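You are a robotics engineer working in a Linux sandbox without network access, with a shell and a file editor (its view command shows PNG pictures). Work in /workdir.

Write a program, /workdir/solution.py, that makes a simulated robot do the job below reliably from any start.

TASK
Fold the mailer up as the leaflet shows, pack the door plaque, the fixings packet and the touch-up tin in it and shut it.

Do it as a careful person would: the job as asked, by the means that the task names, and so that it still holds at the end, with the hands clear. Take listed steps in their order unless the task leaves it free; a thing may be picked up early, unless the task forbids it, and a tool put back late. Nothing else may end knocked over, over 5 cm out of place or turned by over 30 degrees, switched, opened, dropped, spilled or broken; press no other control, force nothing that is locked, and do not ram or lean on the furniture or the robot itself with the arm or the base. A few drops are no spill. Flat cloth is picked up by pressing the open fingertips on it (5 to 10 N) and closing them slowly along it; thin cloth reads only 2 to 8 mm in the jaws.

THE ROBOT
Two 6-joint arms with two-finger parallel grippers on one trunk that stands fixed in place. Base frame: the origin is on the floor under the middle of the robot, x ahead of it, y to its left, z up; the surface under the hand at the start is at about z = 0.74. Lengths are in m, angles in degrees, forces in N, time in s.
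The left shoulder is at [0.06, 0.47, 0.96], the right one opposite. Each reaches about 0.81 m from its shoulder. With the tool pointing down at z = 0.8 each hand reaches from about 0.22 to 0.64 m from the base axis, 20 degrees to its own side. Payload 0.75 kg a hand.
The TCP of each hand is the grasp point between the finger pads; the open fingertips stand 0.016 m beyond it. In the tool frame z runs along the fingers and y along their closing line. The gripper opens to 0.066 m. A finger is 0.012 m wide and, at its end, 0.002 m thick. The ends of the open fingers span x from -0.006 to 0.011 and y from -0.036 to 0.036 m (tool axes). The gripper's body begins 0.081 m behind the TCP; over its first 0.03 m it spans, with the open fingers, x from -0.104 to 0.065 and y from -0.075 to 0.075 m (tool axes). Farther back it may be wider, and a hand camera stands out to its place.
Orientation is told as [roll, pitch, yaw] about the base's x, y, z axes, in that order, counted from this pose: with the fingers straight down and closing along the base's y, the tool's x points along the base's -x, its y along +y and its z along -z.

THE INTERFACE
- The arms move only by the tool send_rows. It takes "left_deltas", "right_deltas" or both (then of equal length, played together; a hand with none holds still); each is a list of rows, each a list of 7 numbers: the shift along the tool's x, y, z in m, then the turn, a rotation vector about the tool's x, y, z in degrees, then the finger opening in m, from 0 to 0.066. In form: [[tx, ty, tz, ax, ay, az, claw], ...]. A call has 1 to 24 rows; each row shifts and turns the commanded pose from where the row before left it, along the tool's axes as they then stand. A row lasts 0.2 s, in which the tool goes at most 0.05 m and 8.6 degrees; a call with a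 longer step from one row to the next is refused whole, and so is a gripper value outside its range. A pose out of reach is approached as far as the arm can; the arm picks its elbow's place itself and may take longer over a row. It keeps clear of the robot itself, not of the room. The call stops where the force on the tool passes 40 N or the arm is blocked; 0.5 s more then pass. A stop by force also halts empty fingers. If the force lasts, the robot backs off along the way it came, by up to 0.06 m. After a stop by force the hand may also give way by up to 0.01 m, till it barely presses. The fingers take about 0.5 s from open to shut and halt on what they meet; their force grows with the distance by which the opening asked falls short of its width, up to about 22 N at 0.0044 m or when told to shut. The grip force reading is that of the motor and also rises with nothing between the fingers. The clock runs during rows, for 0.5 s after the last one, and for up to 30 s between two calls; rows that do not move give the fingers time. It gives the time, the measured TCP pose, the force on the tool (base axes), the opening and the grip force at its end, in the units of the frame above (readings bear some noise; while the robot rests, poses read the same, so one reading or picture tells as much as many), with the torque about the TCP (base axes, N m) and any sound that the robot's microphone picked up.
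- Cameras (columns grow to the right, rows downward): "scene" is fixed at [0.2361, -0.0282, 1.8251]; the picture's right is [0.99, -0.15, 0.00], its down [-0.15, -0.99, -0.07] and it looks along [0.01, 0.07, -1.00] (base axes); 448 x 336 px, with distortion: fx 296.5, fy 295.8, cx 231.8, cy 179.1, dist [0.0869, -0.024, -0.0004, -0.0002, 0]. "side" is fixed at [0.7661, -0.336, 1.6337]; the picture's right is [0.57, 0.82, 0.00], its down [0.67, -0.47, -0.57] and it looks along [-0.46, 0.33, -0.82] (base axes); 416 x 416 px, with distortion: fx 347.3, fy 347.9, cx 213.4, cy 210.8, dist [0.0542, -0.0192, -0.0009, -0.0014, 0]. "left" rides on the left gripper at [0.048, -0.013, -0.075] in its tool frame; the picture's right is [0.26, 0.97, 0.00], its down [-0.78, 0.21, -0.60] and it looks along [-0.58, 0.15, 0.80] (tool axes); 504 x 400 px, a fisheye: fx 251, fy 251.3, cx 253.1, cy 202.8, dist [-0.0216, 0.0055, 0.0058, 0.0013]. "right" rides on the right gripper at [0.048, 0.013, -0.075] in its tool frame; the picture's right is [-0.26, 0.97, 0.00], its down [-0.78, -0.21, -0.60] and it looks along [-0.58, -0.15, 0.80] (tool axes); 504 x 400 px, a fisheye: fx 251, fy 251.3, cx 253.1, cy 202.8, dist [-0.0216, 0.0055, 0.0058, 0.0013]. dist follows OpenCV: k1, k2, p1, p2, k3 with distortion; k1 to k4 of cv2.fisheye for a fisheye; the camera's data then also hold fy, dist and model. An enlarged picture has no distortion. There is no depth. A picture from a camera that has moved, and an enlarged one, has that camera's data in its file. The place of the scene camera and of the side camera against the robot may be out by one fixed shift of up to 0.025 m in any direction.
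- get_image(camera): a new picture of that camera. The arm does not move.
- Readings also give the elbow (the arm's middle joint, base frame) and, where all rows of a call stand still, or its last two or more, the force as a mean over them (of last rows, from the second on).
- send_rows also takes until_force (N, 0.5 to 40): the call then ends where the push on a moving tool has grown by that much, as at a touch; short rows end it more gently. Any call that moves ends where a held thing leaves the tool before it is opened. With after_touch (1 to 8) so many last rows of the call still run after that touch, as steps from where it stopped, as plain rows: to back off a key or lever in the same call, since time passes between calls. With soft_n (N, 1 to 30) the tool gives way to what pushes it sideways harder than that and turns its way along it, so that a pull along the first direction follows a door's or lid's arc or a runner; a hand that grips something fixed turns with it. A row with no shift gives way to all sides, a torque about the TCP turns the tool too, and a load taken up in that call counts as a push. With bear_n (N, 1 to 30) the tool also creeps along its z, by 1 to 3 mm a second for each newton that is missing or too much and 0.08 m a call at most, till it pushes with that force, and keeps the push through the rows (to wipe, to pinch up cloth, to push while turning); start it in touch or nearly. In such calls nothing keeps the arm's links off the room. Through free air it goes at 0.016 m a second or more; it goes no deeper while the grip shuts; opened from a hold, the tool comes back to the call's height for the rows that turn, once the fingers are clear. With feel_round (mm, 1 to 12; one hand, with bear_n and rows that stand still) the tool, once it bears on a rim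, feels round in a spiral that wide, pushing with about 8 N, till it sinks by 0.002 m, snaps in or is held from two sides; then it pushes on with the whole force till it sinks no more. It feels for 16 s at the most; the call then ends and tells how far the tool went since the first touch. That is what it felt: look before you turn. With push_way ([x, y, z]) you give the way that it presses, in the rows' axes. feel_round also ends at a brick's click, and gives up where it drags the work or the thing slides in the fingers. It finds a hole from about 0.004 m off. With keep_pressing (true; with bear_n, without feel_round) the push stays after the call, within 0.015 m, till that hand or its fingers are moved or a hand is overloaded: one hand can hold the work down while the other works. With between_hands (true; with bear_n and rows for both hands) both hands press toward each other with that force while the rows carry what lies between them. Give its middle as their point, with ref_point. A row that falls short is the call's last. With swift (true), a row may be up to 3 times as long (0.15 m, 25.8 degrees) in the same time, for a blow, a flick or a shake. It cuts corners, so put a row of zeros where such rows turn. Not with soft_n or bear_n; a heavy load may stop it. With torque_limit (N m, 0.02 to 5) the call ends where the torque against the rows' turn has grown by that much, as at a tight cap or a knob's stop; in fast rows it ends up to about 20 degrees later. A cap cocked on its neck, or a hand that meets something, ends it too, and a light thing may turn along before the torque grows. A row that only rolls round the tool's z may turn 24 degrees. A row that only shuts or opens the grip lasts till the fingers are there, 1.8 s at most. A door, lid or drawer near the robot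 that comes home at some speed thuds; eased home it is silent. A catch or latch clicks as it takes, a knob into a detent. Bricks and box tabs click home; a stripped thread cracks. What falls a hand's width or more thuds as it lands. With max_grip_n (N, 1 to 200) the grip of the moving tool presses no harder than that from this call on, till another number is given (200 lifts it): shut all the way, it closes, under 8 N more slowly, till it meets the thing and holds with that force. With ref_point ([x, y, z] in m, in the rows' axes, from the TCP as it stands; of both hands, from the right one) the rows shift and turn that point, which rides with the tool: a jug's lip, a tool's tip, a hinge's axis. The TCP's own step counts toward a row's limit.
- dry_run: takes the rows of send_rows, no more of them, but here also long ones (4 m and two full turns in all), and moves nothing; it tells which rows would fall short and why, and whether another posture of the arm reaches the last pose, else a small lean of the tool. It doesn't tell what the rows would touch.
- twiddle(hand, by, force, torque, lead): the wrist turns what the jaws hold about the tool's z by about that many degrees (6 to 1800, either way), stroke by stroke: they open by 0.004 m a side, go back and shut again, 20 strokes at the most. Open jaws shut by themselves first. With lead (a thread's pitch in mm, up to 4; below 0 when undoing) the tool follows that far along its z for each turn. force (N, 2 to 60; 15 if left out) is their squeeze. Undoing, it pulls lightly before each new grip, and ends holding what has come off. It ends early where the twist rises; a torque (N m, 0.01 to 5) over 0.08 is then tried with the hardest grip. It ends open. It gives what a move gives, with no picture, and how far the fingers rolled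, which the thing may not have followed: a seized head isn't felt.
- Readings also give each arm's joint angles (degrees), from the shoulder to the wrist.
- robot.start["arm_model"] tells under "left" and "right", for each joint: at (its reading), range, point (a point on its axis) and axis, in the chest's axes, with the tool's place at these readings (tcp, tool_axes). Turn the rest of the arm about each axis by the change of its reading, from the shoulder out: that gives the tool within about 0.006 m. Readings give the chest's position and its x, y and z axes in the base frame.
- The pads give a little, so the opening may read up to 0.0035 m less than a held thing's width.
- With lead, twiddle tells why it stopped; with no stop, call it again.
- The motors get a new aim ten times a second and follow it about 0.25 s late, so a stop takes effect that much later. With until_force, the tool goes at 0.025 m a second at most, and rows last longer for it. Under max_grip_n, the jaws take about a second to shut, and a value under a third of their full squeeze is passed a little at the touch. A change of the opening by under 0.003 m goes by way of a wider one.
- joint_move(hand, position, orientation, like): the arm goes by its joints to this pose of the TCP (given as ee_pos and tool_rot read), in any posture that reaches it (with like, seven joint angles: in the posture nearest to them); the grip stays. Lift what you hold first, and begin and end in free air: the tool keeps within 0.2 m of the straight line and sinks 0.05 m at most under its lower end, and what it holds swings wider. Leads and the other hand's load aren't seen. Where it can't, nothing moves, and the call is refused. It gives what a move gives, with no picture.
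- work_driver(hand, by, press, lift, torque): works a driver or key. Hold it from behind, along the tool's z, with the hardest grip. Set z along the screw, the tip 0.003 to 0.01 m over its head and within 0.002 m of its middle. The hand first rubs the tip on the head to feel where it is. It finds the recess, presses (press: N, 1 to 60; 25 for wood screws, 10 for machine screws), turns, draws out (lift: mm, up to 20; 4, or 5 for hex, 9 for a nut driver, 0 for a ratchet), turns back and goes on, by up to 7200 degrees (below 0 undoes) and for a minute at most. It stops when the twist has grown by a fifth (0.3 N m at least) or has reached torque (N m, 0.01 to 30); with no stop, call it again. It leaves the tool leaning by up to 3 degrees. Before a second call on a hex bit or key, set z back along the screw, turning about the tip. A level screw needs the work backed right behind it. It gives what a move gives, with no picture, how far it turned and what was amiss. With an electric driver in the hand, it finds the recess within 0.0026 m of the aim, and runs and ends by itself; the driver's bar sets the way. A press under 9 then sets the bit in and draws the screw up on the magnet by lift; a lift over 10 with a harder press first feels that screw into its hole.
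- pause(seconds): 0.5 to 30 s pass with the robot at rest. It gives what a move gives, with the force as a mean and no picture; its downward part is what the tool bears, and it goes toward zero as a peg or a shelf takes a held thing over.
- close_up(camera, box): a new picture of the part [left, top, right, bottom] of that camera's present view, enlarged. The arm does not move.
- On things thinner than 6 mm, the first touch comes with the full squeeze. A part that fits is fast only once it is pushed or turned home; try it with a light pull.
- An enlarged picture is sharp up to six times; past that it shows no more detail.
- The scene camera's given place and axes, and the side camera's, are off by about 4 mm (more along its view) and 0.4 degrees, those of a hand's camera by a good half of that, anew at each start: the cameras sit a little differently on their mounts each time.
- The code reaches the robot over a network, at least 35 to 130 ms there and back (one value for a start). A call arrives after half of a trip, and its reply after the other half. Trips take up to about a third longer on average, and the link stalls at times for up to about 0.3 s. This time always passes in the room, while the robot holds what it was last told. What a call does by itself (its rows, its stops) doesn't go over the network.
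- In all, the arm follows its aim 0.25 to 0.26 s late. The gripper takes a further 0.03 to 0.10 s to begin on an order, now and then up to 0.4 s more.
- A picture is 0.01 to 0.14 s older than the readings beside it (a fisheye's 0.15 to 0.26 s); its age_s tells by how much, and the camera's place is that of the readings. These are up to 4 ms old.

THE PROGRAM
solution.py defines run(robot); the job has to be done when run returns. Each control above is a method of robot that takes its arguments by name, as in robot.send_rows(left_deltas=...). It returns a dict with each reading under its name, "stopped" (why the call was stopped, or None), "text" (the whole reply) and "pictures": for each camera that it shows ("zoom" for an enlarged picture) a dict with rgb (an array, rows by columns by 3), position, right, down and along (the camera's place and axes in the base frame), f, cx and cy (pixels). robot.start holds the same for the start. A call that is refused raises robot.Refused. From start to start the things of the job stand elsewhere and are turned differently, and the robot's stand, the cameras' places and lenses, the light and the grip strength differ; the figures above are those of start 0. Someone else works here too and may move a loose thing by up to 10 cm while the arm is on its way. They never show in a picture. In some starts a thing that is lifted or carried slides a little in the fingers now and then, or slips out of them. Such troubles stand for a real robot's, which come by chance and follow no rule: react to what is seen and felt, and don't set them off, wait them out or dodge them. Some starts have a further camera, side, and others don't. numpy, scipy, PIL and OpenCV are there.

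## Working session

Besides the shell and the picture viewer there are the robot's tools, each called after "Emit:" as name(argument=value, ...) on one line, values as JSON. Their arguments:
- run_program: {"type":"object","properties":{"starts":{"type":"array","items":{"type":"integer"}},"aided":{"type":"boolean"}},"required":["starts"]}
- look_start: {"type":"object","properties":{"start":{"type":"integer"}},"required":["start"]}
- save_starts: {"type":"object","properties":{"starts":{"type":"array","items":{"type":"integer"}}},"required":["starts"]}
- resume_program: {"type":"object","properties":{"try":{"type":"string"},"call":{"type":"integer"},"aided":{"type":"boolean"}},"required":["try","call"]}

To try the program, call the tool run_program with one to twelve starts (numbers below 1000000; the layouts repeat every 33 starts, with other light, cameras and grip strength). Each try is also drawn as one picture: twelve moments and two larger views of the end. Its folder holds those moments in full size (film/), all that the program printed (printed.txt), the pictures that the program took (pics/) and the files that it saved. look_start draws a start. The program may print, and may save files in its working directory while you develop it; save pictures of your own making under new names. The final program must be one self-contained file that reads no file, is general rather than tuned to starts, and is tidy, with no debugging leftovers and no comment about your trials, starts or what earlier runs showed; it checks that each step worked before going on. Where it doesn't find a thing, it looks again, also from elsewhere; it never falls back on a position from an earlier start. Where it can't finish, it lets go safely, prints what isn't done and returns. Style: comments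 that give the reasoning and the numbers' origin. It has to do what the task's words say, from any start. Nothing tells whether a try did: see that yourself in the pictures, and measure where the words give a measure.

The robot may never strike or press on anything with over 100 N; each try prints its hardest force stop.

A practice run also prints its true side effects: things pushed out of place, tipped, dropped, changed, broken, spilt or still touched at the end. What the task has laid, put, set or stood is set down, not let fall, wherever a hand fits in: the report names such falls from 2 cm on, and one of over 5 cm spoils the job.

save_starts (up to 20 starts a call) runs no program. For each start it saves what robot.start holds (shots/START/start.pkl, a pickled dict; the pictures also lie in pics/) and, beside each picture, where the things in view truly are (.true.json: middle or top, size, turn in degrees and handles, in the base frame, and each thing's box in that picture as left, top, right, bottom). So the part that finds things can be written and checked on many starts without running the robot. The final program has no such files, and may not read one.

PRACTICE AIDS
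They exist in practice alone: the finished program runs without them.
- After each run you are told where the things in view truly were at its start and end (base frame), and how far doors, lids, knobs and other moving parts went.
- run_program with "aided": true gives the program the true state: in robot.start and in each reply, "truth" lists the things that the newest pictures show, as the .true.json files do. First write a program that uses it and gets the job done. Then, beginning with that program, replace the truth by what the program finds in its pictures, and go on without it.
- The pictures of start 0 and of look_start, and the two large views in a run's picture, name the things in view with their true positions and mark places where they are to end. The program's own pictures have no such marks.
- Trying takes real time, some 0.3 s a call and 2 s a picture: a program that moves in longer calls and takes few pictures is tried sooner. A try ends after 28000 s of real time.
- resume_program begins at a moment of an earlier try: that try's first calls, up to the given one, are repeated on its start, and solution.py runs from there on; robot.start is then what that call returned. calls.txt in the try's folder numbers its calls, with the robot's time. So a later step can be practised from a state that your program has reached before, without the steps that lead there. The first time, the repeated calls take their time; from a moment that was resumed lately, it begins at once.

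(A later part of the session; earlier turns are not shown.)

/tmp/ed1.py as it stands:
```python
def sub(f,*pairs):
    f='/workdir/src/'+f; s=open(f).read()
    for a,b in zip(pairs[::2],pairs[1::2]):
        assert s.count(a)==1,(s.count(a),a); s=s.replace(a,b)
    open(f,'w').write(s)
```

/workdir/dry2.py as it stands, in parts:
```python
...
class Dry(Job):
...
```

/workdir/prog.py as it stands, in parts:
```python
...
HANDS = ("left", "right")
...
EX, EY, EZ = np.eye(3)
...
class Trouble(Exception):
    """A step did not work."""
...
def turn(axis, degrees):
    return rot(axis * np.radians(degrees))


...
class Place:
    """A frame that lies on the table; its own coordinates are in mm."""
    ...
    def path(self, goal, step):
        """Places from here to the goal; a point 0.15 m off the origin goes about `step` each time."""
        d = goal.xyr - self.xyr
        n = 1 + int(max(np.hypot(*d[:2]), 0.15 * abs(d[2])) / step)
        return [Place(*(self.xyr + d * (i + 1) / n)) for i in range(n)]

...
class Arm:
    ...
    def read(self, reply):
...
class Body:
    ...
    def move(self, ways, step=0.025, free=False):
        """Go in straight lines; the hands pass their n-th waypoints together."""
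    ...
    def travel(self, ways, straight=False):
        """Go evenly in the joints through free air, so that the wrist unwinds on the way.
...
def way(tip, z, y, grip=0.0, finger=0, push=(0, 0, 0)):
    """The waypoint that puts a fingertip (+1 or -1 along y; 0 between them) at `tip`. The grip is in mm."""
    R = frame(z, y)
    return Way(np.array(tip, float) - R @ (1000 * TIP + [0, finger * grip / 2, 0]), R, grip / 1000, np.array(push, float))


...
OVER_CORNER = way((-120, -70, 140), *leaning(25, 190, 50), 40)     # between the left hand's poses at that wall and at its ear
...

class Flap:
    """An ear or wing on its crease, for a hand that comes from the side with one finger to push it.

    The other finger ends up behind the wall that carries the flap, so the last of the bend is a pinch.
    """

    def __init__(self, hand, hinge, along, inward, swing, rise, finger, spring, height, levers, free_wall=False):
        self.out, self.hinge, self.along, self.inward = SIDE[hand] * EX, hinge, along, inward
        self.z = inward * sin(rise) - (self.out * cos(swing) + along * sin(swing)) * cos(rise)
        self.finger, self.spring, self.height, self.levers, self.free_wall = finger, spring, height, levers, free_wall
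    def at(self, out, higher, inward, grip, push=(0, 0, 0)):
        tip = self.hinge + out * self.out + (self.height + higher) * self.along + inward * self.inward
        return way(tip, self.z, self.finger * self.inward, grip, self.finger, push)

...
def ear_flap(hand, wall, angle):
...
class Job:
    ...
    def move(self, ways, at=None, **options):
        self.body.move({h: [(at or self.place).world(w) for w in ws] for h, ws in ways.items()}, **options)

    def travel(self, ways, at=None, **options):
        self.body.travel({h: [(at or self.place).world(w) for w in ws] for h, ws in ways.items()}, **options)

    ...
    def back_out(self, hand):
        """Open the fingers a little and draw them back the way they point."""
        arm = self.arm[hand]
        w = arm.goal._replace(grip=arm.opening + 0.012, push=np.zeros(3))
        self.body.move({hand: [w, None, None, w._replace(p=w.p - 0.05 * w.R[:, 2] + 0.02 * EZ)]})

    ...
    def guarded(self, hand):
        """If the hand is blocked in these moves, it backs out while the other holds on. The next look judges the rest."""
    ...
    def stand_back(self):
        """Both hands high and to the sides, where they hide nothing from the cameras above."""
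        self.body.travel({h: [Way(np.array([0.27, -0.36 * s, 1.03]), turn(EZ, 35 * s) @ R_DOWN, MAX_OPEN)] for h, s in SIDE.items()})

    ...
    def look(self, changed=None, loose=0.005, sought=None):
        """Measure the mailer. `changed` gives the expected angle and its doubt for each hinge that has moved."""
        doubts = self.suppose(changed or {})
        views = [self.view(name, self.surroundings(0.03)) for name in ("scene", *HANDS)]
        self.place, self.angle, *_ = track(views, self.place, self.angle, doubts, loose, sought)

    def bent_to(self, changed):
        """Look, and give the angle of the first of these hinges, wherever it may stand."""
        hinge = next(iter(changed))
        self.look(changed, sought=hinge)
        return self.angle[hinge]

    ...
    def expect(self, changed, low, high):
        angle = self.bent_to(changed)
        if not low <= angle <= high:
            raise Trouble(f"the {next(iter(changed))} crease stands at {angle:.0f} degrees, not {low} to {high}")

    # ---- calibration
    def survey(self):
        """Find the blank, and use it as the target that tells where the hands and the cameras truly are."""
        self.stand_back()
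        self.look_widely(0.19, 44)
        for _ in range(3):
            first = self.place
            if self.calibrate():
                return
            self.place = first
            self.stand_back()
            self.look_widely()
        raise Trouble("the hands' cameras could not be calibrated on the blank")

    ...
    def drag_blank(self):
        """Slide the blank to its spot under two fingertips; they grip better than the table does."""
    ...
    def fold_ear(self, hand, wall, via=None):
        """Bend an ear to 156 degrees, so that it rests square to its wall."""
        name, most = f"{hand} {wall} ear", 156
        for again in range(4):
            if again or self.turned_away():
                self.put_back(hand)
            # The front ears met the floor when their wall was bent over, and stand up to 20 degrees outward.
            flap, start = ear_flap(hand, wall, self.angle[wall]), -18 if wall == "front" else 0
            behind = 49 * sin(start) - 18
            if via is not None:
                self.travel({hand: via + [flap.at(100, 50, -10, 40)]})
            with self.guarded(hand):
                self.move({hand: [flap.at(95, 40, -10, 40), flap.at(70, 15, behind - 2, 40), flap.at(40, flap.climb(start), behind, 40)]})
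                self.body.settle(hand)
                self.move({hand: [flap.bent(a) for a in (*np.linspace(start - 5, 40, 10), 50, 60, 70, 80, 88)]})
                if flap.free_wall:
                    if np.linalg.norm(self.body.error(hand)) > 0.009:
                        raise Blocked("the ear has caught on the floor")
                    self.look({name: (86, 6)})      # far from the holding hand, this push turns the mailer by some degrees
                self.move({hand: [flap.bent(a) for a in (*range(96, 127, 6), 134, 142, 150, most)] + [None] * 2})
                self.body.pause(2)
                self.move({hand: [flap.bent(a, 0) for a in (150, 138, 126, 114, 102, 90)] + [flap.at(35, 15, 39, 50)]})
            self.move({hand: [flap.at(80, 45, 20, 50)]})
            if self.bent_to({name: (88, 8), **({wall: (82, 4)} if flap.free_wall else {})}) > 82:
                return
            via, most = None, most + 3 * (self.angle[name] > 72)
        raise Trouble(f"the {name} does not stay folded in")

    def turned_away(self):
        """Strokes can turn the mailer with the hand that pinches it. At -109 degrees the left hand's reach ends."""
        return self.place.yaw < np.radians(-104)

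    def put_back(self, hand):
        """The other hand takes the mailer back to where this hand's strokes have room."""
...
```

View /workdir/view/b.png

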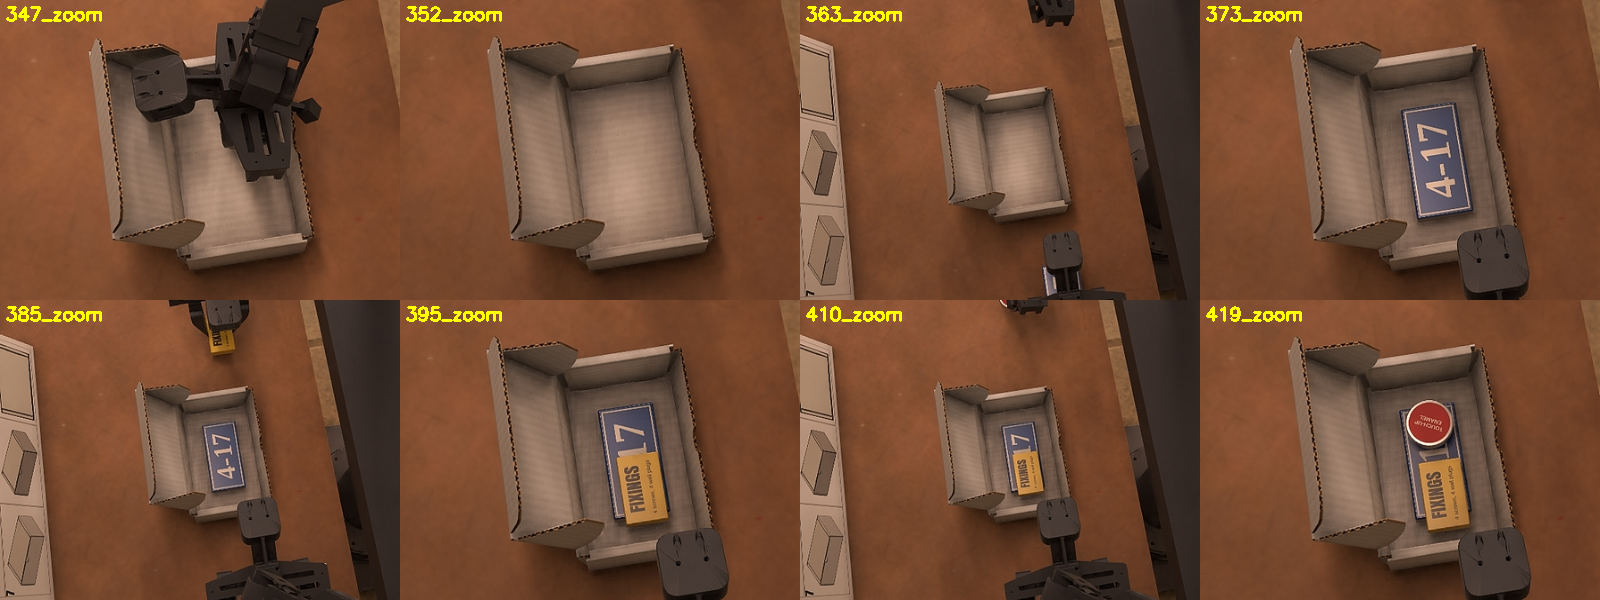

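View /workdir/view/c.png

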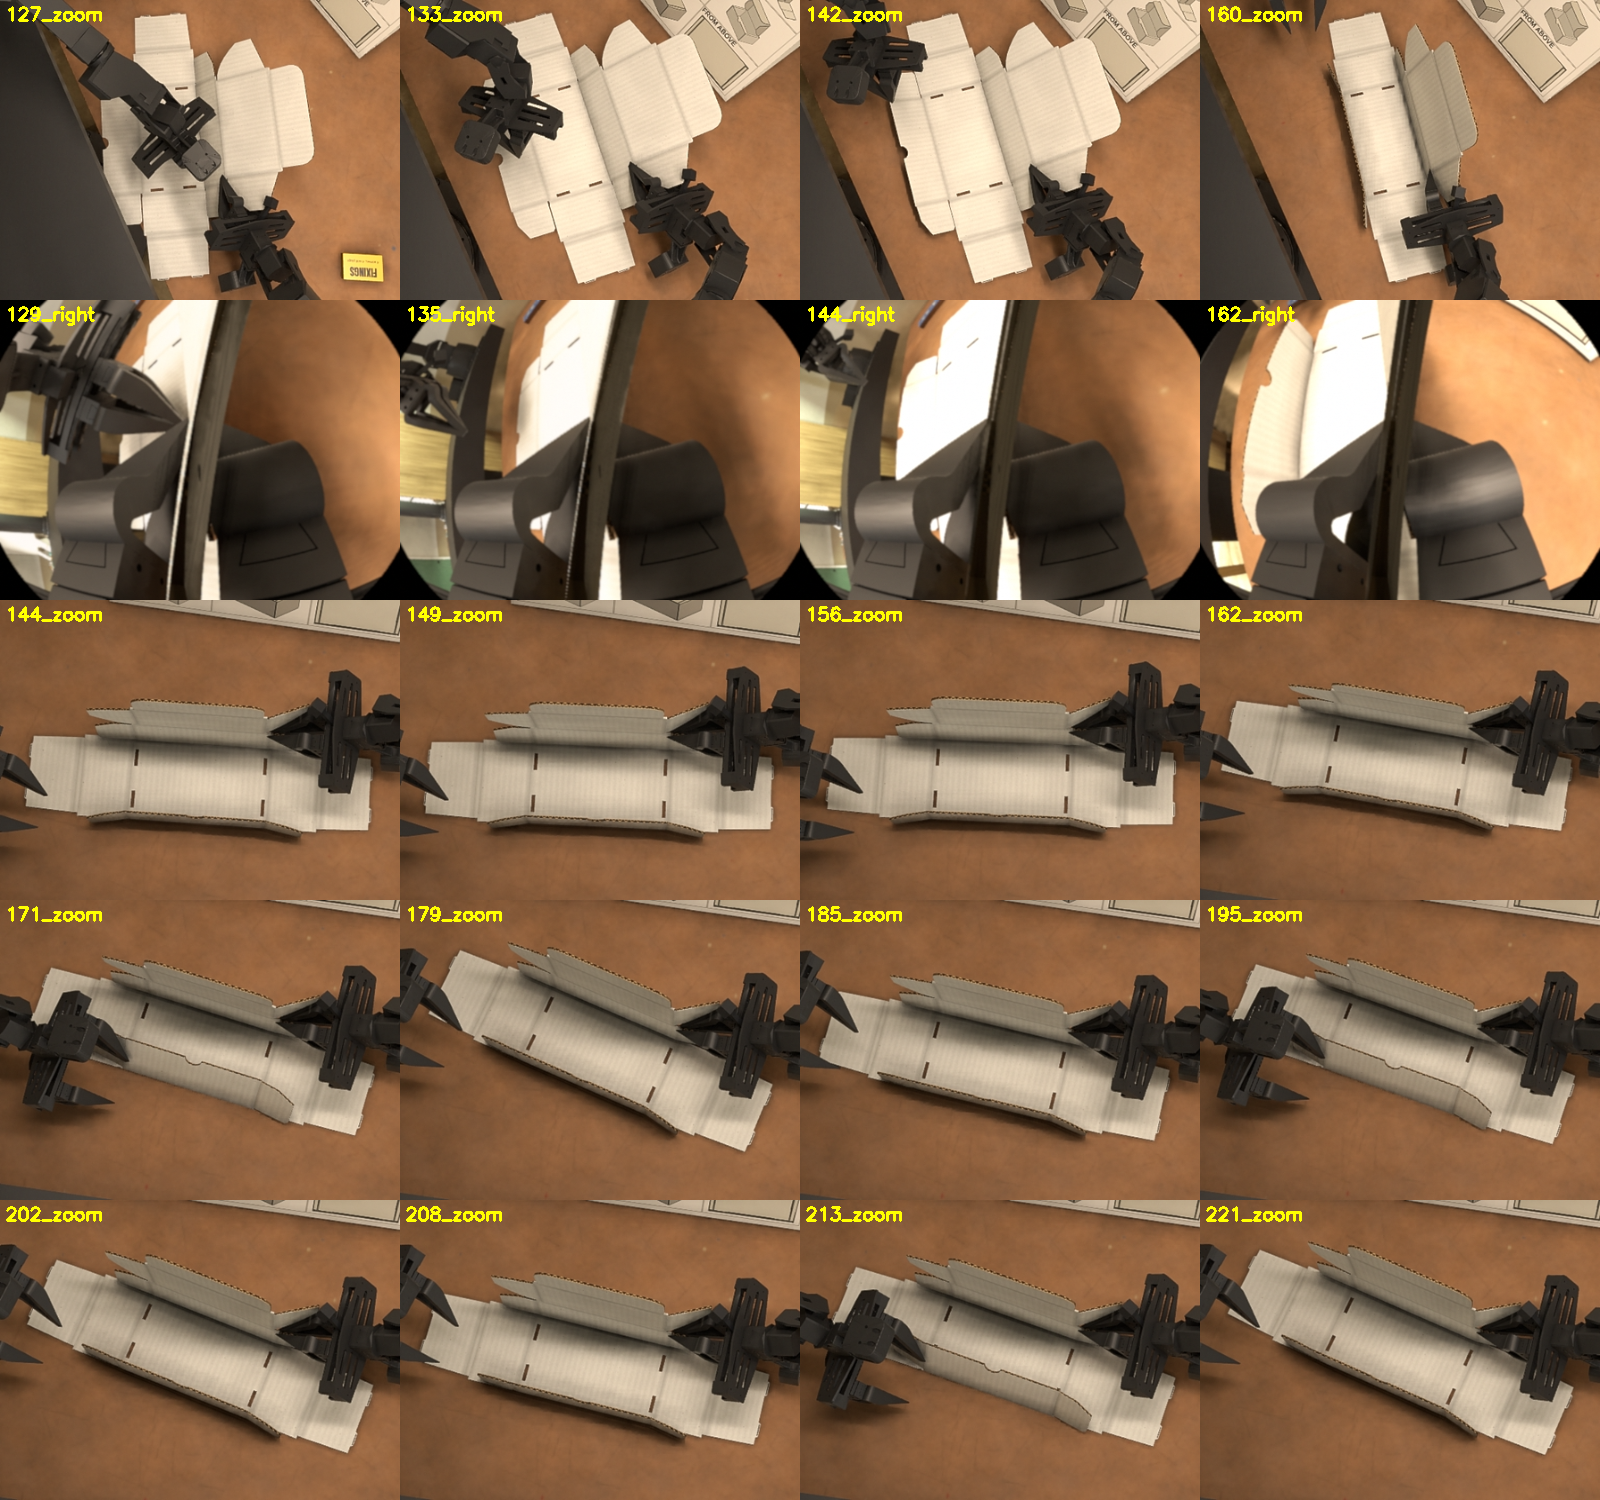

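```bash
cd /workdir; grep -n "^def track" -A48 src/p2_sight.py; grep -n "def inside_front" -A6 src/p4_poses.py; sed -n 1,30p /tmp/e4.py
```

```text
283:def track(views, place, angles, doubts, loose, sought=None):
284-    """Fit the mailer's place (in doubt by `loose` m) and its angles (by 2.5 degrees, unless `doubts` says more)."""
285-    hinges, angles = list(angles), dict(angles)
286-    n = 3 + len(hinges)
287-    spread = np.concatenate([[loose, loose, loose / 0.15], [doubts.get(k, 2.5) for k in hinges]] + [v.doubt for v in views])
288-
289-    def mailer(x):
290-        return Place(*(place.xyr + x[:3])), {k: angles[k] + d for k, d in zip(hinges, x[3:])}
291-
292-    def state(x):
293-        return ([nudged(v.cam, x[n + 6 * i:n + 6 * i + 6]) for i, v in enumerate(views)], *mailer(x))
294-
295-    def overlap(x):
296-        at, bent = mailer(x)
297-        polygons = [at.point(p) for p in outlines(folded(bent))]
298-        return sum(v.overlap(v.cam, polygons) for v in views) - 12 * np.sum((x / spread[:n]) ** 2)
299-
300-    x = np.r_[climb(overlap, np.zeros(n), spread[:n])[0], np.zeros(6 * len(views))]
301-    x = fit_edges(views, state, x, spread, (8, 6, 4, 3))[0]
302-    if sought:      # a fold that failed is far from its expected angle, where no fit would find it: try them all
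303-        cams, at, bent = state(x)
304-        offsets = np.arange(-24 - angles[sought], 40, 3)
305-        scores = [evidence(views, cams, at, dict(bent, **{sought: angles[sought] + d})) for d in offsets]
306-        angles[sought] += offsets[np.argmax(scores + 5 * np.exp(-(offsets / doubts[sought] / 2) ** 2))]
307-        x[3 + hinges.index(sought)] = 0
308-    x, _, seen = fit_edges(views, state, x, spread, (3, 2))
309-    return Fit(*mailer(x), len(seen[0][0]) / max(len(seen[0][1]), 60), sum(len(good) - 0.3 * len(in_view) for good, in_view in seen))
310-
311-
312-# ------------------------------------------------------------------------------------ calibration
313-
314-def locate_camera(view, blank, about):
315-    """The true pose of a camera from its view of the flat blank: a nudge about `about`, and the information on it."""
316-    spread, polygons = view.doubt, [blank.point(p) for p in outlines(folded({}))]
317-    x = climb(lambda x: view.overlap(nudged(view.cam, x, about), polygons) - 30 * np.sum((x / spread) ** 2),
318-              np.zeros(6), spread, (0.8, 0.4, 0.2, 0.1))[0]
319-    x, H, [(good, in_view)] = fit_edges([view], lambda x: ([nudged(view.cam, x, about)], blank, {}), x, spread, (14, 10, 7, 5, 3, 2))
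320-    return (x, H) if len(good) > max(50, 0.6 * len(in_view)) else None
321-
322-
323-def locate_mount(mounted, opening):
324-    """How a hand's camera sits on its mount, from the outline of the open fingers: a nudge and the information on it."""
325-    points, along = [], []
326-    near, far = np.array([7.74, 0, 16.3]), np.array([-1.69, 0, 16.3])      # corners of a finger's end, in mm
327-    for s in (1, -1):
328-        for p, q, ts in ((near, far, np.linspace(0.2, 0.8, 6)),
329-                         (far, np.array([-17.95, 4.27, -30]), np.linspace(0.06, 0.8, 10)),
330-                         (np.array([14.47, 14.4, -15]), near + [0, 2.14, 0], np.linspace(0.2, 0.92, 10))):
331-            points += [((p + (q - p) * t) / 1000 + [0, opening / 2, 0]) * [1, s, 1] for t in ts]
212:def inside_front(gap, z=50, force=0):
213-    """The right hand's shut fingers in the front right corner, `gap` short of the front wall when that leans out."""
214-    return side_finger("right", 60, z, 10, 0, -47 + gap, 14)._replace(push=-force * EY)
215-
216-
217-def tuck_fork(lid, tuck, grip=20, lead=0, off=0, load=0):
218-    """The right hand's fingers astride the tuck's right edge, turned ahead of it by `lead`."""
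import sys; sys.path.insert(0,'/workdir')
from dry2 import *
j=Dry(); j.thr=-99; j.stand_back(); j.place=Place(.33,.05,-1.4); j.drag_blank(); j.body.error=lambda h:np.zeros(3); j.white={'left':0,'right':0}
j.WALL_SPOT=(0.388,0.005,-97)
j.items=dict(zip(ITEMS,[Place(.298,.356,.4),Place(.5,-.358,2.6),Place(.384,-.418,0)]))
for n in 'pry_wing lift_back pinch_back carry_forward crease_front raise_front left_side hand_over right_side crease_tuck right_wing left_wing pack_items shut_lid square_up stand_back'.split():
    j.thr=int(sys.argv[1]) if len(sys.argv)>1 else 3; j.card=n in("left_wing","pack_items","shut_lid","square_up"); j.angle.update(front=82) if n=='left_side' else 0; print('--',n); getattr(j,n)()
```

```bash
cd /workdir; cat > /tmp/ed10.py <<'EOF'
exec(open('/tmp/ed1.py').read())
sub('p5_job.py',
'''        angle = self.bent_to(changed)
        if not low <= angle <= high:
            raise Trouble(f"the {next(iter(changed))} crease stands at {angle:.0f} degrees, not {low} to {high}")
''',
'''        hinge, before = next(iter(changed)), self.place
        if self.bent_to(changed) > high:        # a crease only springs back; white on white, the search took another edge
            self.place = before
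            self.look(changed)
        if not low <= self.angle[hinge] <= high:
            raise Trouble(f"the {hinge} crease stands at {self.angle[hinge]:.0f} degrees, not {low} to {high}")
''',
'''            for _ in range(3):
                with suppress(Blocked):
                    self.back_out(hand)
                    break
''',
'''            for _ in range(3):      # 0.15 m in all, since an ear may lie between the fingers all along
                with suppress(Trouble):
                    self.back_out(hand)
''',
'''        for again in range(4):
            if again or self.turned_away():
                self.put_back(hand)
''',
'''        for again in range(5):
            if again or self.turned_away():
                self.put_back(hand)
            if again > 1 and (hand, wall) == ("left", "front") and self.angle[name] < 35:
                self.lean_front_out(9 + 4 * again)
''',
'''    def turned_away(self):
''',
'''    def lean_front_out(self, out):
        """An ear that keeps jamming swings higher over the flat side wall if its own wall leans outward."""
        self.travel({"left": [OVER_CORNER, astride_front(-11, 100)]})
        with self.guarded("left"):
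            self.move({"left": [astride_front(-11, 75), astride_front(-11)]}, free=True)
            self.move({"left": [astride_front(0), astride_front(out, force=4)] + [None] * 10 + [astride_front(-6)]}, step=0.005)
        self.move({"left": [astride_front(-6, 100)]})
        self.travel({"left": [OVER_CORNER, ear_flap("left", "front", 86).at(100, 50, -10, 40)]})
        self.look({"front": (79, 4), "left front ear": (-4, 7)})

    def turned_away(self):
''')
sub('p4_poses.py',
'''class Flap:
''',
'''def astride_front(out, z=43, force=0):
    """The left hand astride the front wall, with the tip of the inner finger `out` beyond its crease."""
    Q = turn(EX, 8) @ turn(EY, -5)
    return way((25, -54 - out, z), -Q[:, 2], Q[:, 1], 28, 1, -force * EY)


class Flap:
''')
EOF
python3 /tmp/ed10.py && tools/build.sh && cat > /tmp/e9.py <<'EOF'
import sys; sys.path.insert(0,'/workdir')
from dry2 import *
j=Dry(); j.thr=-99; j.stand_back(); j.place=Place(.33,.05,-1.4); j.drag_blank(); j.body.error=lambda h:np.zeros(3); j.white={'left':0,'right':0}
for n in 'pry_wing lift_back pinch_back carry_forward crease_front raise_front'.split(): getattr(j,n)()
j.thr=12; j.card=False
j.put_back('left'); print('-- lean'); j.lean_front_out(25); print('-- ear'); j.fold_ear('left','front'); print('-- give up'); j.carrying=None
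for h in HANDS:
    for _ in range(3):
        j.body.arm[h].__dict__.setdefault('opening',0.002); j.back_out(h)
EOF
timeout 100 python3 /tmp/e9.py 2>&1 | tail -32; cp prog.py solution.py; cp prog.py /tmp/solution_128.py
```

```text
put_back:1712 n=4 Rforce=9@0
-- lean
lean_front_out:1695 n=17 Lforce=5@16
lean_front_out:1698 n=25 Lforce=7@24 Lstand=7@7
lean_front_out:1700 n=18 Lforce=7@0
-- ear
fold_ear:1677 n=6 Ltable=6@5 Lroll=9@5
fold_ear:1679 n=15 Ltable=9@0
-- give up
```

Emit:
run_program(starts=[2000,1030,2010,2011,2012,2013,2014,2015,2016,2017,2018,2019])

```text
start 2000: the program ran to its end; ended at 709 s after 445 calls; force stops 2, the hardest at 40 N; side effects: none; picture: runs/128_start2000/film.png
truly, at the start (base frame, m): mailer middle [0.325, 0.062, 0.741], turned -53.0 degrees; door plaque middle [0.357, 0.449, 0.748], turned -171.0 degrees; mailer inside top [0.328, 0.065, 0.743], turned -53.0 degrees; fixings packet middle [0.449, -0.22, 0.748], turned 122.0 degrees; touch-up tin middle [0.585, -0.254, 0.748], turned 109.0 degrees; mailer back wall middle [0.394, 0.115, 0.741], turned to -0.0 degrees (shut 90.0, open 0.0); mailer left back ear middle [0.325, 0.204, 0.741], turned to 0.0 degrees (shut 90.0, open 0.0); mailer left lid wing middle [0.398, 0.25, 0.741], turned to 0.0 degrees (shut 90.0, open 0.0); mailer lid middle [0.462, 0.166, 0.741], turned to -0.0 degrees (shut 90.0, open 0.0); mailer left outer wall middle [0.249, 0.163, 0.741], turned to -0.0 degrees (shut 90.0, open 0.0); mailer tuck flap middle [0.527, 0.215, 0.741], turned to -0.0 degrees (shut 90.0, open 0.0); mailer left wall top middle [0.228, 0.192, 0.741], turned to 0.0 degrees (shut 90.0, open 0.0); mailer right back ear middle [0.462, 0.023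, 0.741], turned to 0.0 degrees (shut 90.0, open 0.0); mailer right lid wing middle [0.526, 0.081, 0.741], turned to 0.0 degrees (shut 90.0, open 0.0); mailer left inner wall middle [0.207, 0.22, 0.741], turned to 0.0 degrees (shut 90.0, open 0.0); mailer right front ear middle [0.326, -0.08, 0.741], turned to -0.0 degrees (shut 90.0, open 0.0)
truly, at the end (base frame, m): mailer middle [0.361, 0.0, 0.741], turned -89.0 degrees; door plaque middle [0.36, 0.001, 0.751], turned 92.0 degrees; mailer inside top [0.365, 0.0, 0.743], turned -89.0 degrees; fixings packet middle [0.355, 0.034, 0.767], turned -89.0 degrees; touch-up tin middle [0.36, -0.035, 0.767], turned 167.0 degrees; mailer left wall top middle [0.359, 0.09, 0.807], turned to 86.0 degrees (shut 90.0, open 0.0); mailer right wall top middle [0.362, -0.091, 0.807], turned to 88.0 degrees (shut 90.0, open 0.0); mailer left front ear middle [0.329, 0.089, 0.772], turned to 89.5 degrees (shut 90.0, open 0.0); mailer left outer wall middle [0.359, 0.093, 0.774], turned to 89.6 degrees (shut 90.0, open 0.0); mailer right front ear middle [0.333, -0.091, 0.772], turned to 89.5 degrees (shut 90.0, open 0.0); mailer right outer wall middle [0.363, -0.094, 0.774], turned to 89.6 degrees (shut 90.0, open 0.0); mailer left inner wall middle [0.359, 0.086, 0.775], turned to 93.4 degrees (shut 90.0, open 0.0); name slat middle [0.31, -0.64, 0.761], turned -90.0 degrees; mailer left lid wing middle [0.362, 0.079, 0.781], turned to 96.6 degrees (shut 90.0, open 0.0); mailer right inner wall middle [0.362, -0.087, 0.775], turned to 91.4 degrees (shut 90.0, open 0.0); mailer right lid wing middle [0.366, -0.081, 0.78], turned to 92.5 degrees (shut 90.0, open 0.0)
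truly, parts that move: mailer back wall turns from 90 (shut) to 0 (open) degrees: -0 at the start, -0.1 to 91.2 on the way, 89.3 at the end; mailer left back ear turns from 90 (shut) to 0 (open) degrees: 0 at the start, 0 to 155 on the way, 89.5 at the end; mailer left lid wing turns from 90 (shut) to 0 (open) degrees: 0 at the start, 0 to 172 on the way, 96.6 at the end; mailer lid turns from 90 (shut) to 0 (open) degrees: -0 at the start, -50.1 to 98.9 on the way, 93 at the end; mailer left outer wall turns from 90 (shut) to 0 (open) degrees: -0 at the start, -0.4 to 90.4 on the way, 89.6 at the end; mailer tuck flap turns from 90 (shut) to 0 (open) degrees: -0 at the start, -0 to 105.8 on the way, 86.5 at the end; mailer left wall top turns from 90 (shut) to 0 (open) degrees: 0 at the start, 0 to 99 on the way, 86 at the end; mailer right back ear turns from 90 (shut) to 0 (open) degrees: 0 at the start, -5.4 to 158.5 on the way, 89.5 at the end
The mailer is folded, packed and shut.

start 1030: the program ran to its end; ended at 698 s after 439 calls; force stops 4, the hardest at 40 N; side effects: none; picture: runs/128_start1030/film.png
truly, at the start (base frame, m): mailer middle [0.28, -0.018, 0.741], turned -79.0 degrees; door plaque middle [0.461, 0.282, 0.748], turned 5.0 degrees; mailer inside top [0.284, -0.018, 0.743], turned -79.0 degrees; fixings packet middle [0.263, -0.335, 0.748], turned 150.0 degrees; touch-up tin middle [0.466, -0.322, 0.748], turned -9.0 degrees; mailer left back ear middle [0.341, 0.11, 0.741], turned to 0.0 degrees (shut 90.0, open 0.0); mailer left outer wall middle [0.255, 0.105, 0.741], turned to -0.0 degrees (shut 90.0, open 0.0); mailer back wall middle [0.365, -0.001, 0.741], turned to -0.0 degrees (shut 90.0,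 open 0.0); mailer left lid wing middle [0.427, 0.119, 0.741], turned to 0.0 degrees (shut 90.0, open 0.0); mailer left wall top middle [0.248, 0.14, 0.741], turned to 0.0 degrees (shut 90.0, open 0.0); mailer left inner wall middle [0.241, 0.175, 0.741], turned to 0.0 degrees (shut 90.0, open 0.0); mailer lid middle [0.448, 0.015, 0.741], turned to -0.0 degrees (shut 90.0, open 0.0); mailer left front ear middle [0.174, 0.076, 0.741], turned to -0.0 degrees (shut 90.0, open 0.0); mailer front wall middle [0.195, -0.035, 0.741], turned to 0.0 degrees (shut 90.0, open 0.0); mailer right inner wall middle [0.319, -0.212, 0.741], turned to 0.0 degrees (shut 90.0, open 0.0); mailer tuck flap middle [0.528, 0.031, 0.741], turned to -0.0 degrees (shut 90.0, open 0.0)
truly, at the end (base frame, m): mailer middle [0.365, 0.009, 0.741], turned -88.0 degrees; door plaque middle [0.365, 0.01, 0.751], turned -88.0 degrees; mailer inside top [0.369, 0.009, 0.743], turned -88.0 degrees; fixings packet middle [0.358, 0.043, 0.767], turned 91.0 degrees; touch-up tin middle [0.365, -0.024, 0.767], turned 151.0 degrees; mailer left wall top middle [0.363, 0.099, 0.807], turned to 86.5 degrees (shut 90.0, open 0.0); mailer right wall top middle [0.368, -0.081, 0.807], turned to 84.4 degrees (shut 90.0, open 0.0); mailer left front ear middle [0.333, 0.098, 0.772], turned to 89.5 degrees (shut 90.0, open 0.0); mailer left outer wall middle [0.363, 0.103, 0.774], turned to 89.6 degrees (shut 90.0, open 0.0); mailer left inner wall middle [0.363, 0.095, 0.775], turned to 92.9 degrees (shut 90.0, open 0.0); mailer left lid wing middle [0.367, 0.09, 0.78], turned to 93.6 degrees (shut 90.0, open 0.0); mailer right front ear middle [0.338, -0.082, 0.772], turned to 89.5 degrees (shut 90.0, open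 0.0); mailer left back ear middle [0.393, 0.1, 0.773], turned to 89.5 degrees (shut 90.0, open 0.0); mailer right outer wall middle [0.368, -0.084, 0.774], turned to 89.6 degrees (shut 90.0, open 0.0); mailer right inner wall middle [0.368, -0.077, 0.775], turned to 95.0 degrees (shut 90.0, open 0.0); mailer right lid wing middle [0.371, -0.072, 0.78], turned to 91.9 degrees (shut 90.0, open 0.0)
truly, parts that move: mailer left back ear turns from 90 (shut) to 0 (open) degrees: 0 at the start, 0 to 167.3 on the way, 89.5 at the end; mailer left outer wall turns from 90 (shut) to 0 (open) degrees: -0 at the start, -5.8 to 90.4 on the way, 89.6 at the end; mailer back wall turns from 90 (shut) to 0 (open) degrees: -0 at the start, -0.1 to 95.8 on the way, 89.3 at the end; mailer left lid wing turns from 90 (shut) to 0 (open) degrees: 0 at the start, 0 to 166.9 on the way, 93.6 at the end; mailer left wall top turns from 90 (shut) to 0 (open) degrees: 0 at the start, 0 to 98.5 on the way, 86.5 at the end; mailer left inner wall turns from 90 (shut) to 0 (open) degrees: 0 at the start, -0.1 to 109.9 on the way, 92.9 at the end; mailer lid turns from 90 (shut) to 0 (open) degrees: -0 at the start, -49.7 to 98.3 on the way, 93.1 at the end; mailer left front ear turns from 90 (shut) to 0 (open) degrees: -0 at the start, -32.9 to 159 on the way, 89.5 at the end
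The mailer is folded, packed and shut.

start 2010: the program ran to its end; ended at 712 s after 427 calls; force stops 0; side effects: none; picture: runs/128_start2010/film.png
truly, at the start (base frame, m): mailer middle [0.356, -0.012, 0.741], turned -80.0 degrees; door plaque middle [0.379, 0.424, 0.748], turned 151.0 degrees; mailer inside top [0.36, -0.011, 0.743], turned -80.0 degrees; fixings packet middle [0.566, -0.168, 0.748], turned -155.0 degrees; touch-up tin middle [0.46, -0.358, 0.748], turned 175.0 degrees; mailer left outer wall middle [0.335, 0.113, 0.741], turned to -0.0 degrees (shut 90.0, open 0.0); mailer left wall top middle [0.329, 0.148, 0.741], turned to 0.0 degrees (shut 90.0, open 0.0); mailer left inner wall middle [0.323, 0.183, 0.741], turned to 0.0 degrees (shut 90.0, open 0.0); mailer left back ear middle [0.421, 0.115, 0.741], turned to 0.0 degrees (shut 90.0, open 0.0); mailer left front ear middle [0.253, 0.086, 0.741], turned to -0.0 degrees (shut 90.0, open 0.0); mailer back wall middle [0.442, 0.003, 0.741], turned to -0.0 degrees (shut 90.0, open 0.0); mailer front wall middle [0.271, -0.026, 0.741], turned to 0.0 degrees (shut 90.0, open 0.0); mailer left lid wing middle [0.507, 0.122, 0.741], turned to 0.0 degrees (shut 90.0, open 0.0); mailer right front ear middle [0.292, -0.138, 0.741], turned to -0.0 degrees (shut 90.0, open 0.0); mailer right wall top middle [0.384, -0.171, 0.741], turned to 0.0 degrees (shut 90.0, open 0.0); mailer right outer wall middle [0.378, -0.136, 0.741], turned to -0.0 degrees (shut 90.0, open 0.0)
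truly, at the end (base frame, m): mailer middle [0.371, 0.006, 0.741], turned -90.0 degrees; door plaque middle [0.372, 0.008, 0.751], turned 90.0 degrees; mailer inside top [0.375, 0.006, 0.743], turned -90.0 degrees; fixings packet middle [0.372, 0.04, 0.767], turned -91.0 degrees; touch-up tin middle [0.374, -0.029, 0.767], turned -47.0 degrees; mailer left wall top middle [0.37, 0.096, 0.807], turned to 82.9 degrees (shut 90.0, open 0.0); mailer right wall top middle [0.371, -0.084, 0.807], turned to 84.2 degrees (shut 90.0, open 0.0); mailer left front ear middle [0.341, 0.096, 0.772], turned to 89.5 degrees (shut 90.0, open 0.0); mailer left outer wall middle [0.37, 0.099, 0.774], turned to 89.6 degrees (shut 90.0, open 0.0); mailer right front ear middle [0.342, -0.084, 0.772], turned to 89.5 degrees (shut 90.0, open 0.0); mailer left inner wall middle [0.37, 0.092, 0.775], turned to 96.4 degrees (shut 90.0, open 0.0); mailer right outer wall middle [0.371, -0.088, 0.774], turned to 89.6 degrees (shut 90.0, open 0.0); mailer left lid wing middle [0.374, 0.085, 0.78], turned to 96.0 degrees (shut 90.0, open 0.0); mailer right inner wall middle [0.371, -0.081, 0.775], turned to 95.2 degrees (shut 90.0, open 0.0); mailer right lid wing middle [0.374, -0.075, 0.78], turned to 93.5 degrees (shut 90.0, open 0.0); mailer left back ear middle [0.401, 0.096, 0.773], turned to 89.5 degrees (shut 90.0, open 0.0)
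truly, parts that move: mailer left outer wall turns from 90 (shut) to 0 (open) degrees: -0 at the start, -0 to 90.4 on the way, 89.6 at the end; mailer left wall top turns from 90 (shut) to 0 (open) degrees: 0 at the start, 0 to 95 on the way, 82.9 at the end; mailer left inner wall turns from 90 (shut) to 0 (open) degrees: 0 at the start, 0 to 108 on the way, 96.4 at the end; mailer left back ear turns from 90 (shut) to 0 (open) degrees: 0 at the start, 0 to 161.9 on the way, 89.5 at the end; mailer left front ear turns from 90 (shut) to 0 (open) degrees: -0 at the start, -38 to 161.7 on the way, 89.5 at the end; mailer back wall turns from 90 (shut) to 0 (open) degrees: -0 at the start, -0 to 89.3 on the way, 89.3 at the end; mailer front wall turns from 90 (shut) to 0 (open) degrees: 0 at the start, 0 to 151.3 on the way, 91.2 at the end; mailer left lid wing turns from 90 (shut) to 0 (open) degrees: 0 at the start, 0 to 172 on the way, 96 at the end
The mailer is folded, packed and shut.

start 2011: the program ran to its end; ended at 691 s after 431 calls; force stops 0; side effects: none; picture: runs/128_start2011/film.png
truly, at the start (base frame, m): mailer middle [0.298, -0.018, 0.741], turned -104.0 degrees; door plaque middle [0.433, 0.394, 0.748], turned -149.0 degrees; mailer inside top [0.302, -0.018, 0.743], turned -104.0 degrees; fixings packet middle [0.399, -0.238, 0.748], turned 16.0 degrees; touch-up tin middle [0.497, -0.404, 0.748], turned -79.0 degrees; mailer left outer wall middle [0.328, 0.105, 0.741], turned to -0.0 degrees (shut 90.0, open 0.0); mailer left wall top middle [0.336, 0.14, 0.741], turned to 0.0 degrees (shut 90.0, open 0.0); mailer left back ear middle [0.408, 0.073, 0.741], turned to 0.0 degrees (shut 90.0, open 0.0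); mailer left inner wall middle [0.345, 0.174, 0.741], turned to 0.0 degrees (shut 90.0, open 0.0); mailer left front ear middle [0.242, 0.113, 0.741], turned to -0.0 degrees (shut 90.0, open 0.0); mailer back wall middle [0.382, -0.038, 0.741], turned to -0.0 degrees (shut 90.0, open 0.0); mailer front wall middle [0.214, 0.003, 0.741], turned to -0.0 degrees (shut 90.0, open 0.0); mailer left lid wing middle [0.49, 0.044, 0.741], turned to 0.0 degrees (shut 90.0, open 0.0); mailer lid middle [0.464, -0.058, 0.741], turned to -0.0 degrees (shut 90.0, open 0.0); mailer right back ear middle [0.353, -0.148, 0.741], turned to 0.0 degrees (shut 90.0, open 0.0); mailer right outer wall middle [0.268, -0.14, 0.741], turned to -0.0 degrees (shut 90.0, open 0.0)
truly, at the end (base frame, m): mailer middle [0.359, 0.0, 0.741], turned -90.0 degrees; door plaque middle [0.36, 0.005, 0.751], turned 90.0 degrees; fixings packet middle [0.358, 0.035, 0.767], turned 91.0 degrees; touch-up tin middle [0.363, -0.036, 0.767], turned 85.0 degrees; mailer left wall top middle [0.358, 0.09, 0.807], turned to 83.3 degrees (shut 90.0, open 0.0); mailer right wall top middle [0.359, -0.09, 0.807], turned to 85.3 degrees (shut 90.0, open 0.0); mailer left front ear middle [0.329, 0.09, 0.772], turned to 89.5 degrees (shut 90.0, open 0.0); mailer left outer wall middle [0.358, 0.094, 0.774], turned to 89.6 degrees (shut 90.0, open 0.0); mailer right outer wall middle [0.359, -0.093, 0.774], turned to 89.6 degrees (shut 90.0, open 0.0); mailer left inner wall middle [0.358, 0.087, 0.775], turned to 96.0 degrees (shut 90.0, open 0.0); mailer left lid wing middle [0.362, 0.081, 0.78], turned to 94.0 degrees (shut 90.0, open 0.0); mailer right inner wall middle [0.359, -0.086, 0.775], turned to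 94.1 degrees (shut 90.0, open 0.0); mailer right lid wing middle [0.363, -0.081, 0.78], turned to 91.1 degrees (shut 90.0, open 0.0); mailer left back ear middle [0.389, 0.09, 0.773], turned to 89.5 degrees (shut 90.0, open 0.0); mailer right back ear middle [0.39, -0.09, 0.773], turned to 89.5 degrees (shut 90.0, open 0.0); name slat middle [0.31, -0.69, 0.761], turned -90.0 degrees
truly, parts that move: mailer left outer wall turns from 90 (shut) to 0 (open) degrees: -0 at the start, -0 to 90.4 on the way, 89.6 at the end; mailer left wall top turns from 90 (shut) to 0 (open) degrees: 0 at the start, 0 to 99.4 on the way, 83.3 at the end; mailer left back ear turns from 90 (shut) to 0 (open) degrees: 0 at the start, 0 to 158.8 on the way, 89.5 at the end; mailer left inner wall turns from 90 (shut) to 0 (open) degrees: 0 at the start, -0.1 to 109.3 on the way, 96 at the end; mailer left front ear turns from 90 (shut) to 0 (open) degrees: -0 at the start, -34.5 to 162 on the way, 89.5 at the end; mailer back wall turns from 90 (shut) to 0 (open) degrees: -0 at the start, -0.1 to 90.5 on the way, 89.3 at the end; mailer front wall turns from 90 (shut) to 0 (open) degrees: -0 at the start, -0 to 150.4 on the way, 91.2 at the end; mailer left lid wing turns from 90 (shut) to 0 (open) degrees: 0 at the start, 0 to 167.9 on the way, 94 at the end
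The mailer is folded, packed and shut.

start 2012: the program ran to its end; ended at 677 s after 423 calls; force stops 2, the hardest at 54 N; side effects: none; picture: runs/128_start2012/film.png
truly, at the start (base frame, m): mailer middle [0.313, -0.057, 0.741], turned -106.0 degrees; door plaque middle [0.528, 0.261, 0.748], turned 44.0 degrees; mailer inside top [0.316, -0.058, 0.743], turned -106.0 degrees; fixings packet middle [0.576, -0.285, 0.748], turned -131.0 degrees; touch-up tin middle [0.615, -0.366, 0.748], turned 178.0 degrees; mailer left outer wall middle [0.346, 0.064, 0.741], turned to -0.0 degrees (shut 90.0, open 0.0); mailer left wall top middle [0.356, 0.099, 0.741], turned to 0.0 degrees (shut 90.0, open 0.0); mailer left back ear middle [0.425, 0.03, 0.741], turned to 0.0 degrees (shut 90.0, open 0.0); mailer left inner wall middle [0.365, 0.133, 0.741], turned to 0.0 degrees (shut 90.0, open 0.0); mailer left front ear middle [0.261, 0.076, 0.741], turned to -0.0 degrees (shut 90.0, open 0.0); mailer back wall middle [0.396, -0.08, 0.741], turned to -0.0 degrees (shut 90.0, open 0.0); mailer front wall middle [0.23, -0.034, 0.741], turned to 0.0 degrees (shut 90.0, open 0.0); mailer left lid wing middle [0.506, -0.001, 0.741], turned to 0.0 degrees (shut 90.0, open 0.0); mailer right back ear middle [0.364, -0.189, 0.741], turned to 0.0 degrees (shut 90.0, open 0.0); mailer right wall top middle [0.269, -0.213, 0.741], turned to 0.0 degrees (shut 90.0, open 0.0); mailer right inner wall middle [0.26, -0.247, 0.741], turned to 0.0 degrees (shut 90.0, open 0.0)
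truly, at the end (base frame, m): mailer middle [0.354, 0.002, 0.741], turned -84.0 degrees; door plaque middle [0.352, 0.002, 0.751], turned -85.0 degrees; mailer inside top [0.358, 0.002, 0.743], turned -84.0 degrees; fixings packet middle [0.348, 0.034, 0.767], turned -85.0 degrees; touch-up tin middle [0.359, -0.033, 0.767], turned -116.0 degrees; mailer left wall top middle [0.345, 0.092, 0.807], turned to 86.4 degrees (shut 90.0, open 0.0); mailer right wall top middle [0.364, -0.088, 0.807], turned to 88.5 degrees (shut 90.0, open 0.0); mailer left outer wall middle [0.345, 0.095, 0.774], turned to 89.6 degrees (shut 90.0, open 0.0); mailer left front ear middle [0.316, 0.089, 0.772], turned to 89.5 degrees (shut 90.0, open 0.0); mailer left inner wall middle [0.346, 0.088, 0.775], turned to 92.9 degrees (shut 90.0, open 0.0); mailer right front ear middle [0.334, -0.091, 0.772], turned to 89.5 degrees (shut 90.0, open 0.0); mailer left lid wing middle [0.35, 0.083, 0.78], turned to 93.1 degrees (shut 90.0, open 0.0); mailer left back ear middle [0.376, 0.095, 0.773], turned to 89.5 degrees (shut 90.0, open 0.0); mailer right outer wall middle [0.364, -0.091, 0.774], turned to 89.6 degrees (shut 90.0, open 0.0); mailer right inner wall middle [0.363, -0.084, 0.775], turned to 90.9 degrees (shut 90.0, open 0.0); mailer right lid wing middle [0.366, -0.078, 0.78], turned to 93.5 degrees (shut 90.0, open 0.0)
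truly, parts that move: mailer left outer wall turns from 90 (shut) to 0 (open) degrees: -0 at the start, -1 to 90.4 on the way, 89.6 at the end; mailer left wall top turns from 90 (shut) to 0 (open) degrees: 0 at the start, 0 to 99.4 on the way, 86.4 at the end; mailer left back ear turns from 90 (shut) to 0 (open) degrees: 0 at the start, 0 to 161.7 on the way, 89.5 at the end; mailer left inner wall turns from 90 (shut) to 0 (open) degrees: 0 at the start, 0 to 103.4 on the way, 92.9 at the end; mailer left front ear turns from 90 (shut) to 0 (open) degrees: -0 at the start, -32.7 to 160.4 on the way, 89.5 at the end; mailer back wall turns from 90 (shut) to 0 (open) degrees: -0 at the start, -0.1 to 91.1 on the way, 89.3 at the end; mailer front wall turns from 90 (shut) to 0 (open) degrees: 0 at the start, 0 to 150 on the way, 91.2 at the end; mailer left lid wing turns from 90 (shut) to 0 (open) degrees: 0 at the start, 0 to 166.1 on the way, 93.1 at the end
The mailer is folded, packed and shut.

start 2013: the program ran to its end; ended at 741 s after 461 calls; force stops 5, the hardest at 40 N; side effects: none; picture: runs/128_start2013/film.png
truly, at the start (base frame, m): mailer middle [0.3, 0.076, 0.741], turned -76.0 degrees; door plaque middle [0.421, 0.374, 0.748], turned 89.0 degrees; mailer inside top [0.304, 0.077, 0.743], turned -76.0 degrees; fixings packet middle [0.468, -0.234, 0.748], turned -146.0 degrees; touch-up tin middle [0.256, -0.315, 0.748], turned 53.0 degrees; mailer left back ear middle [0.356, 0.207, 0.741], turned to 0.0 degrees (shut 90.0, open 0.0); mailer left lid wing middle [0.441, 0.22, 0.741], turned to 0.0 degrees (shut 90.0, open 0.0); mailer left outer wall middle [0.27, 0.198, 0.741], turned to -0.0 degrees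 (shut 90.0, open 0.0); mailer back wall middle [0.384, 0.096, 0.741], turned to -0.0 degrees (shut 90.0, open 0.0); mailer left wall top middle [0.262, 0.233, 0.741], turned to 0.0 degrees (shut 90.0, open 0.0); mailer left inner wall middle [0.253, 0.267, 0.741], turned to 0.0 degrees (shut 90.0, open 0.0); mailer lid middle [0.467, 0.117, 0.741], turned to -0.0 degrees (shut 90.0, open 0.0); mailer left front ear middle [0.19, 0.166, 0.741], turned to -0.0 degrees (shut 90.0, open 0.0); mailer right inner wall middle [0.347, -0.116, 0.741], turned to 0.0 degrees (shut 90.0, open 0.0); mailer tuck flap middle [0.546, 0.136, 0.741], turned to -0.0 degrees (shut 90.0, open 0.0); mailer right wall top middle [0.339, -0.081, 0.741], turned to 0.0 degrees (shut 90.0, open 0.0)
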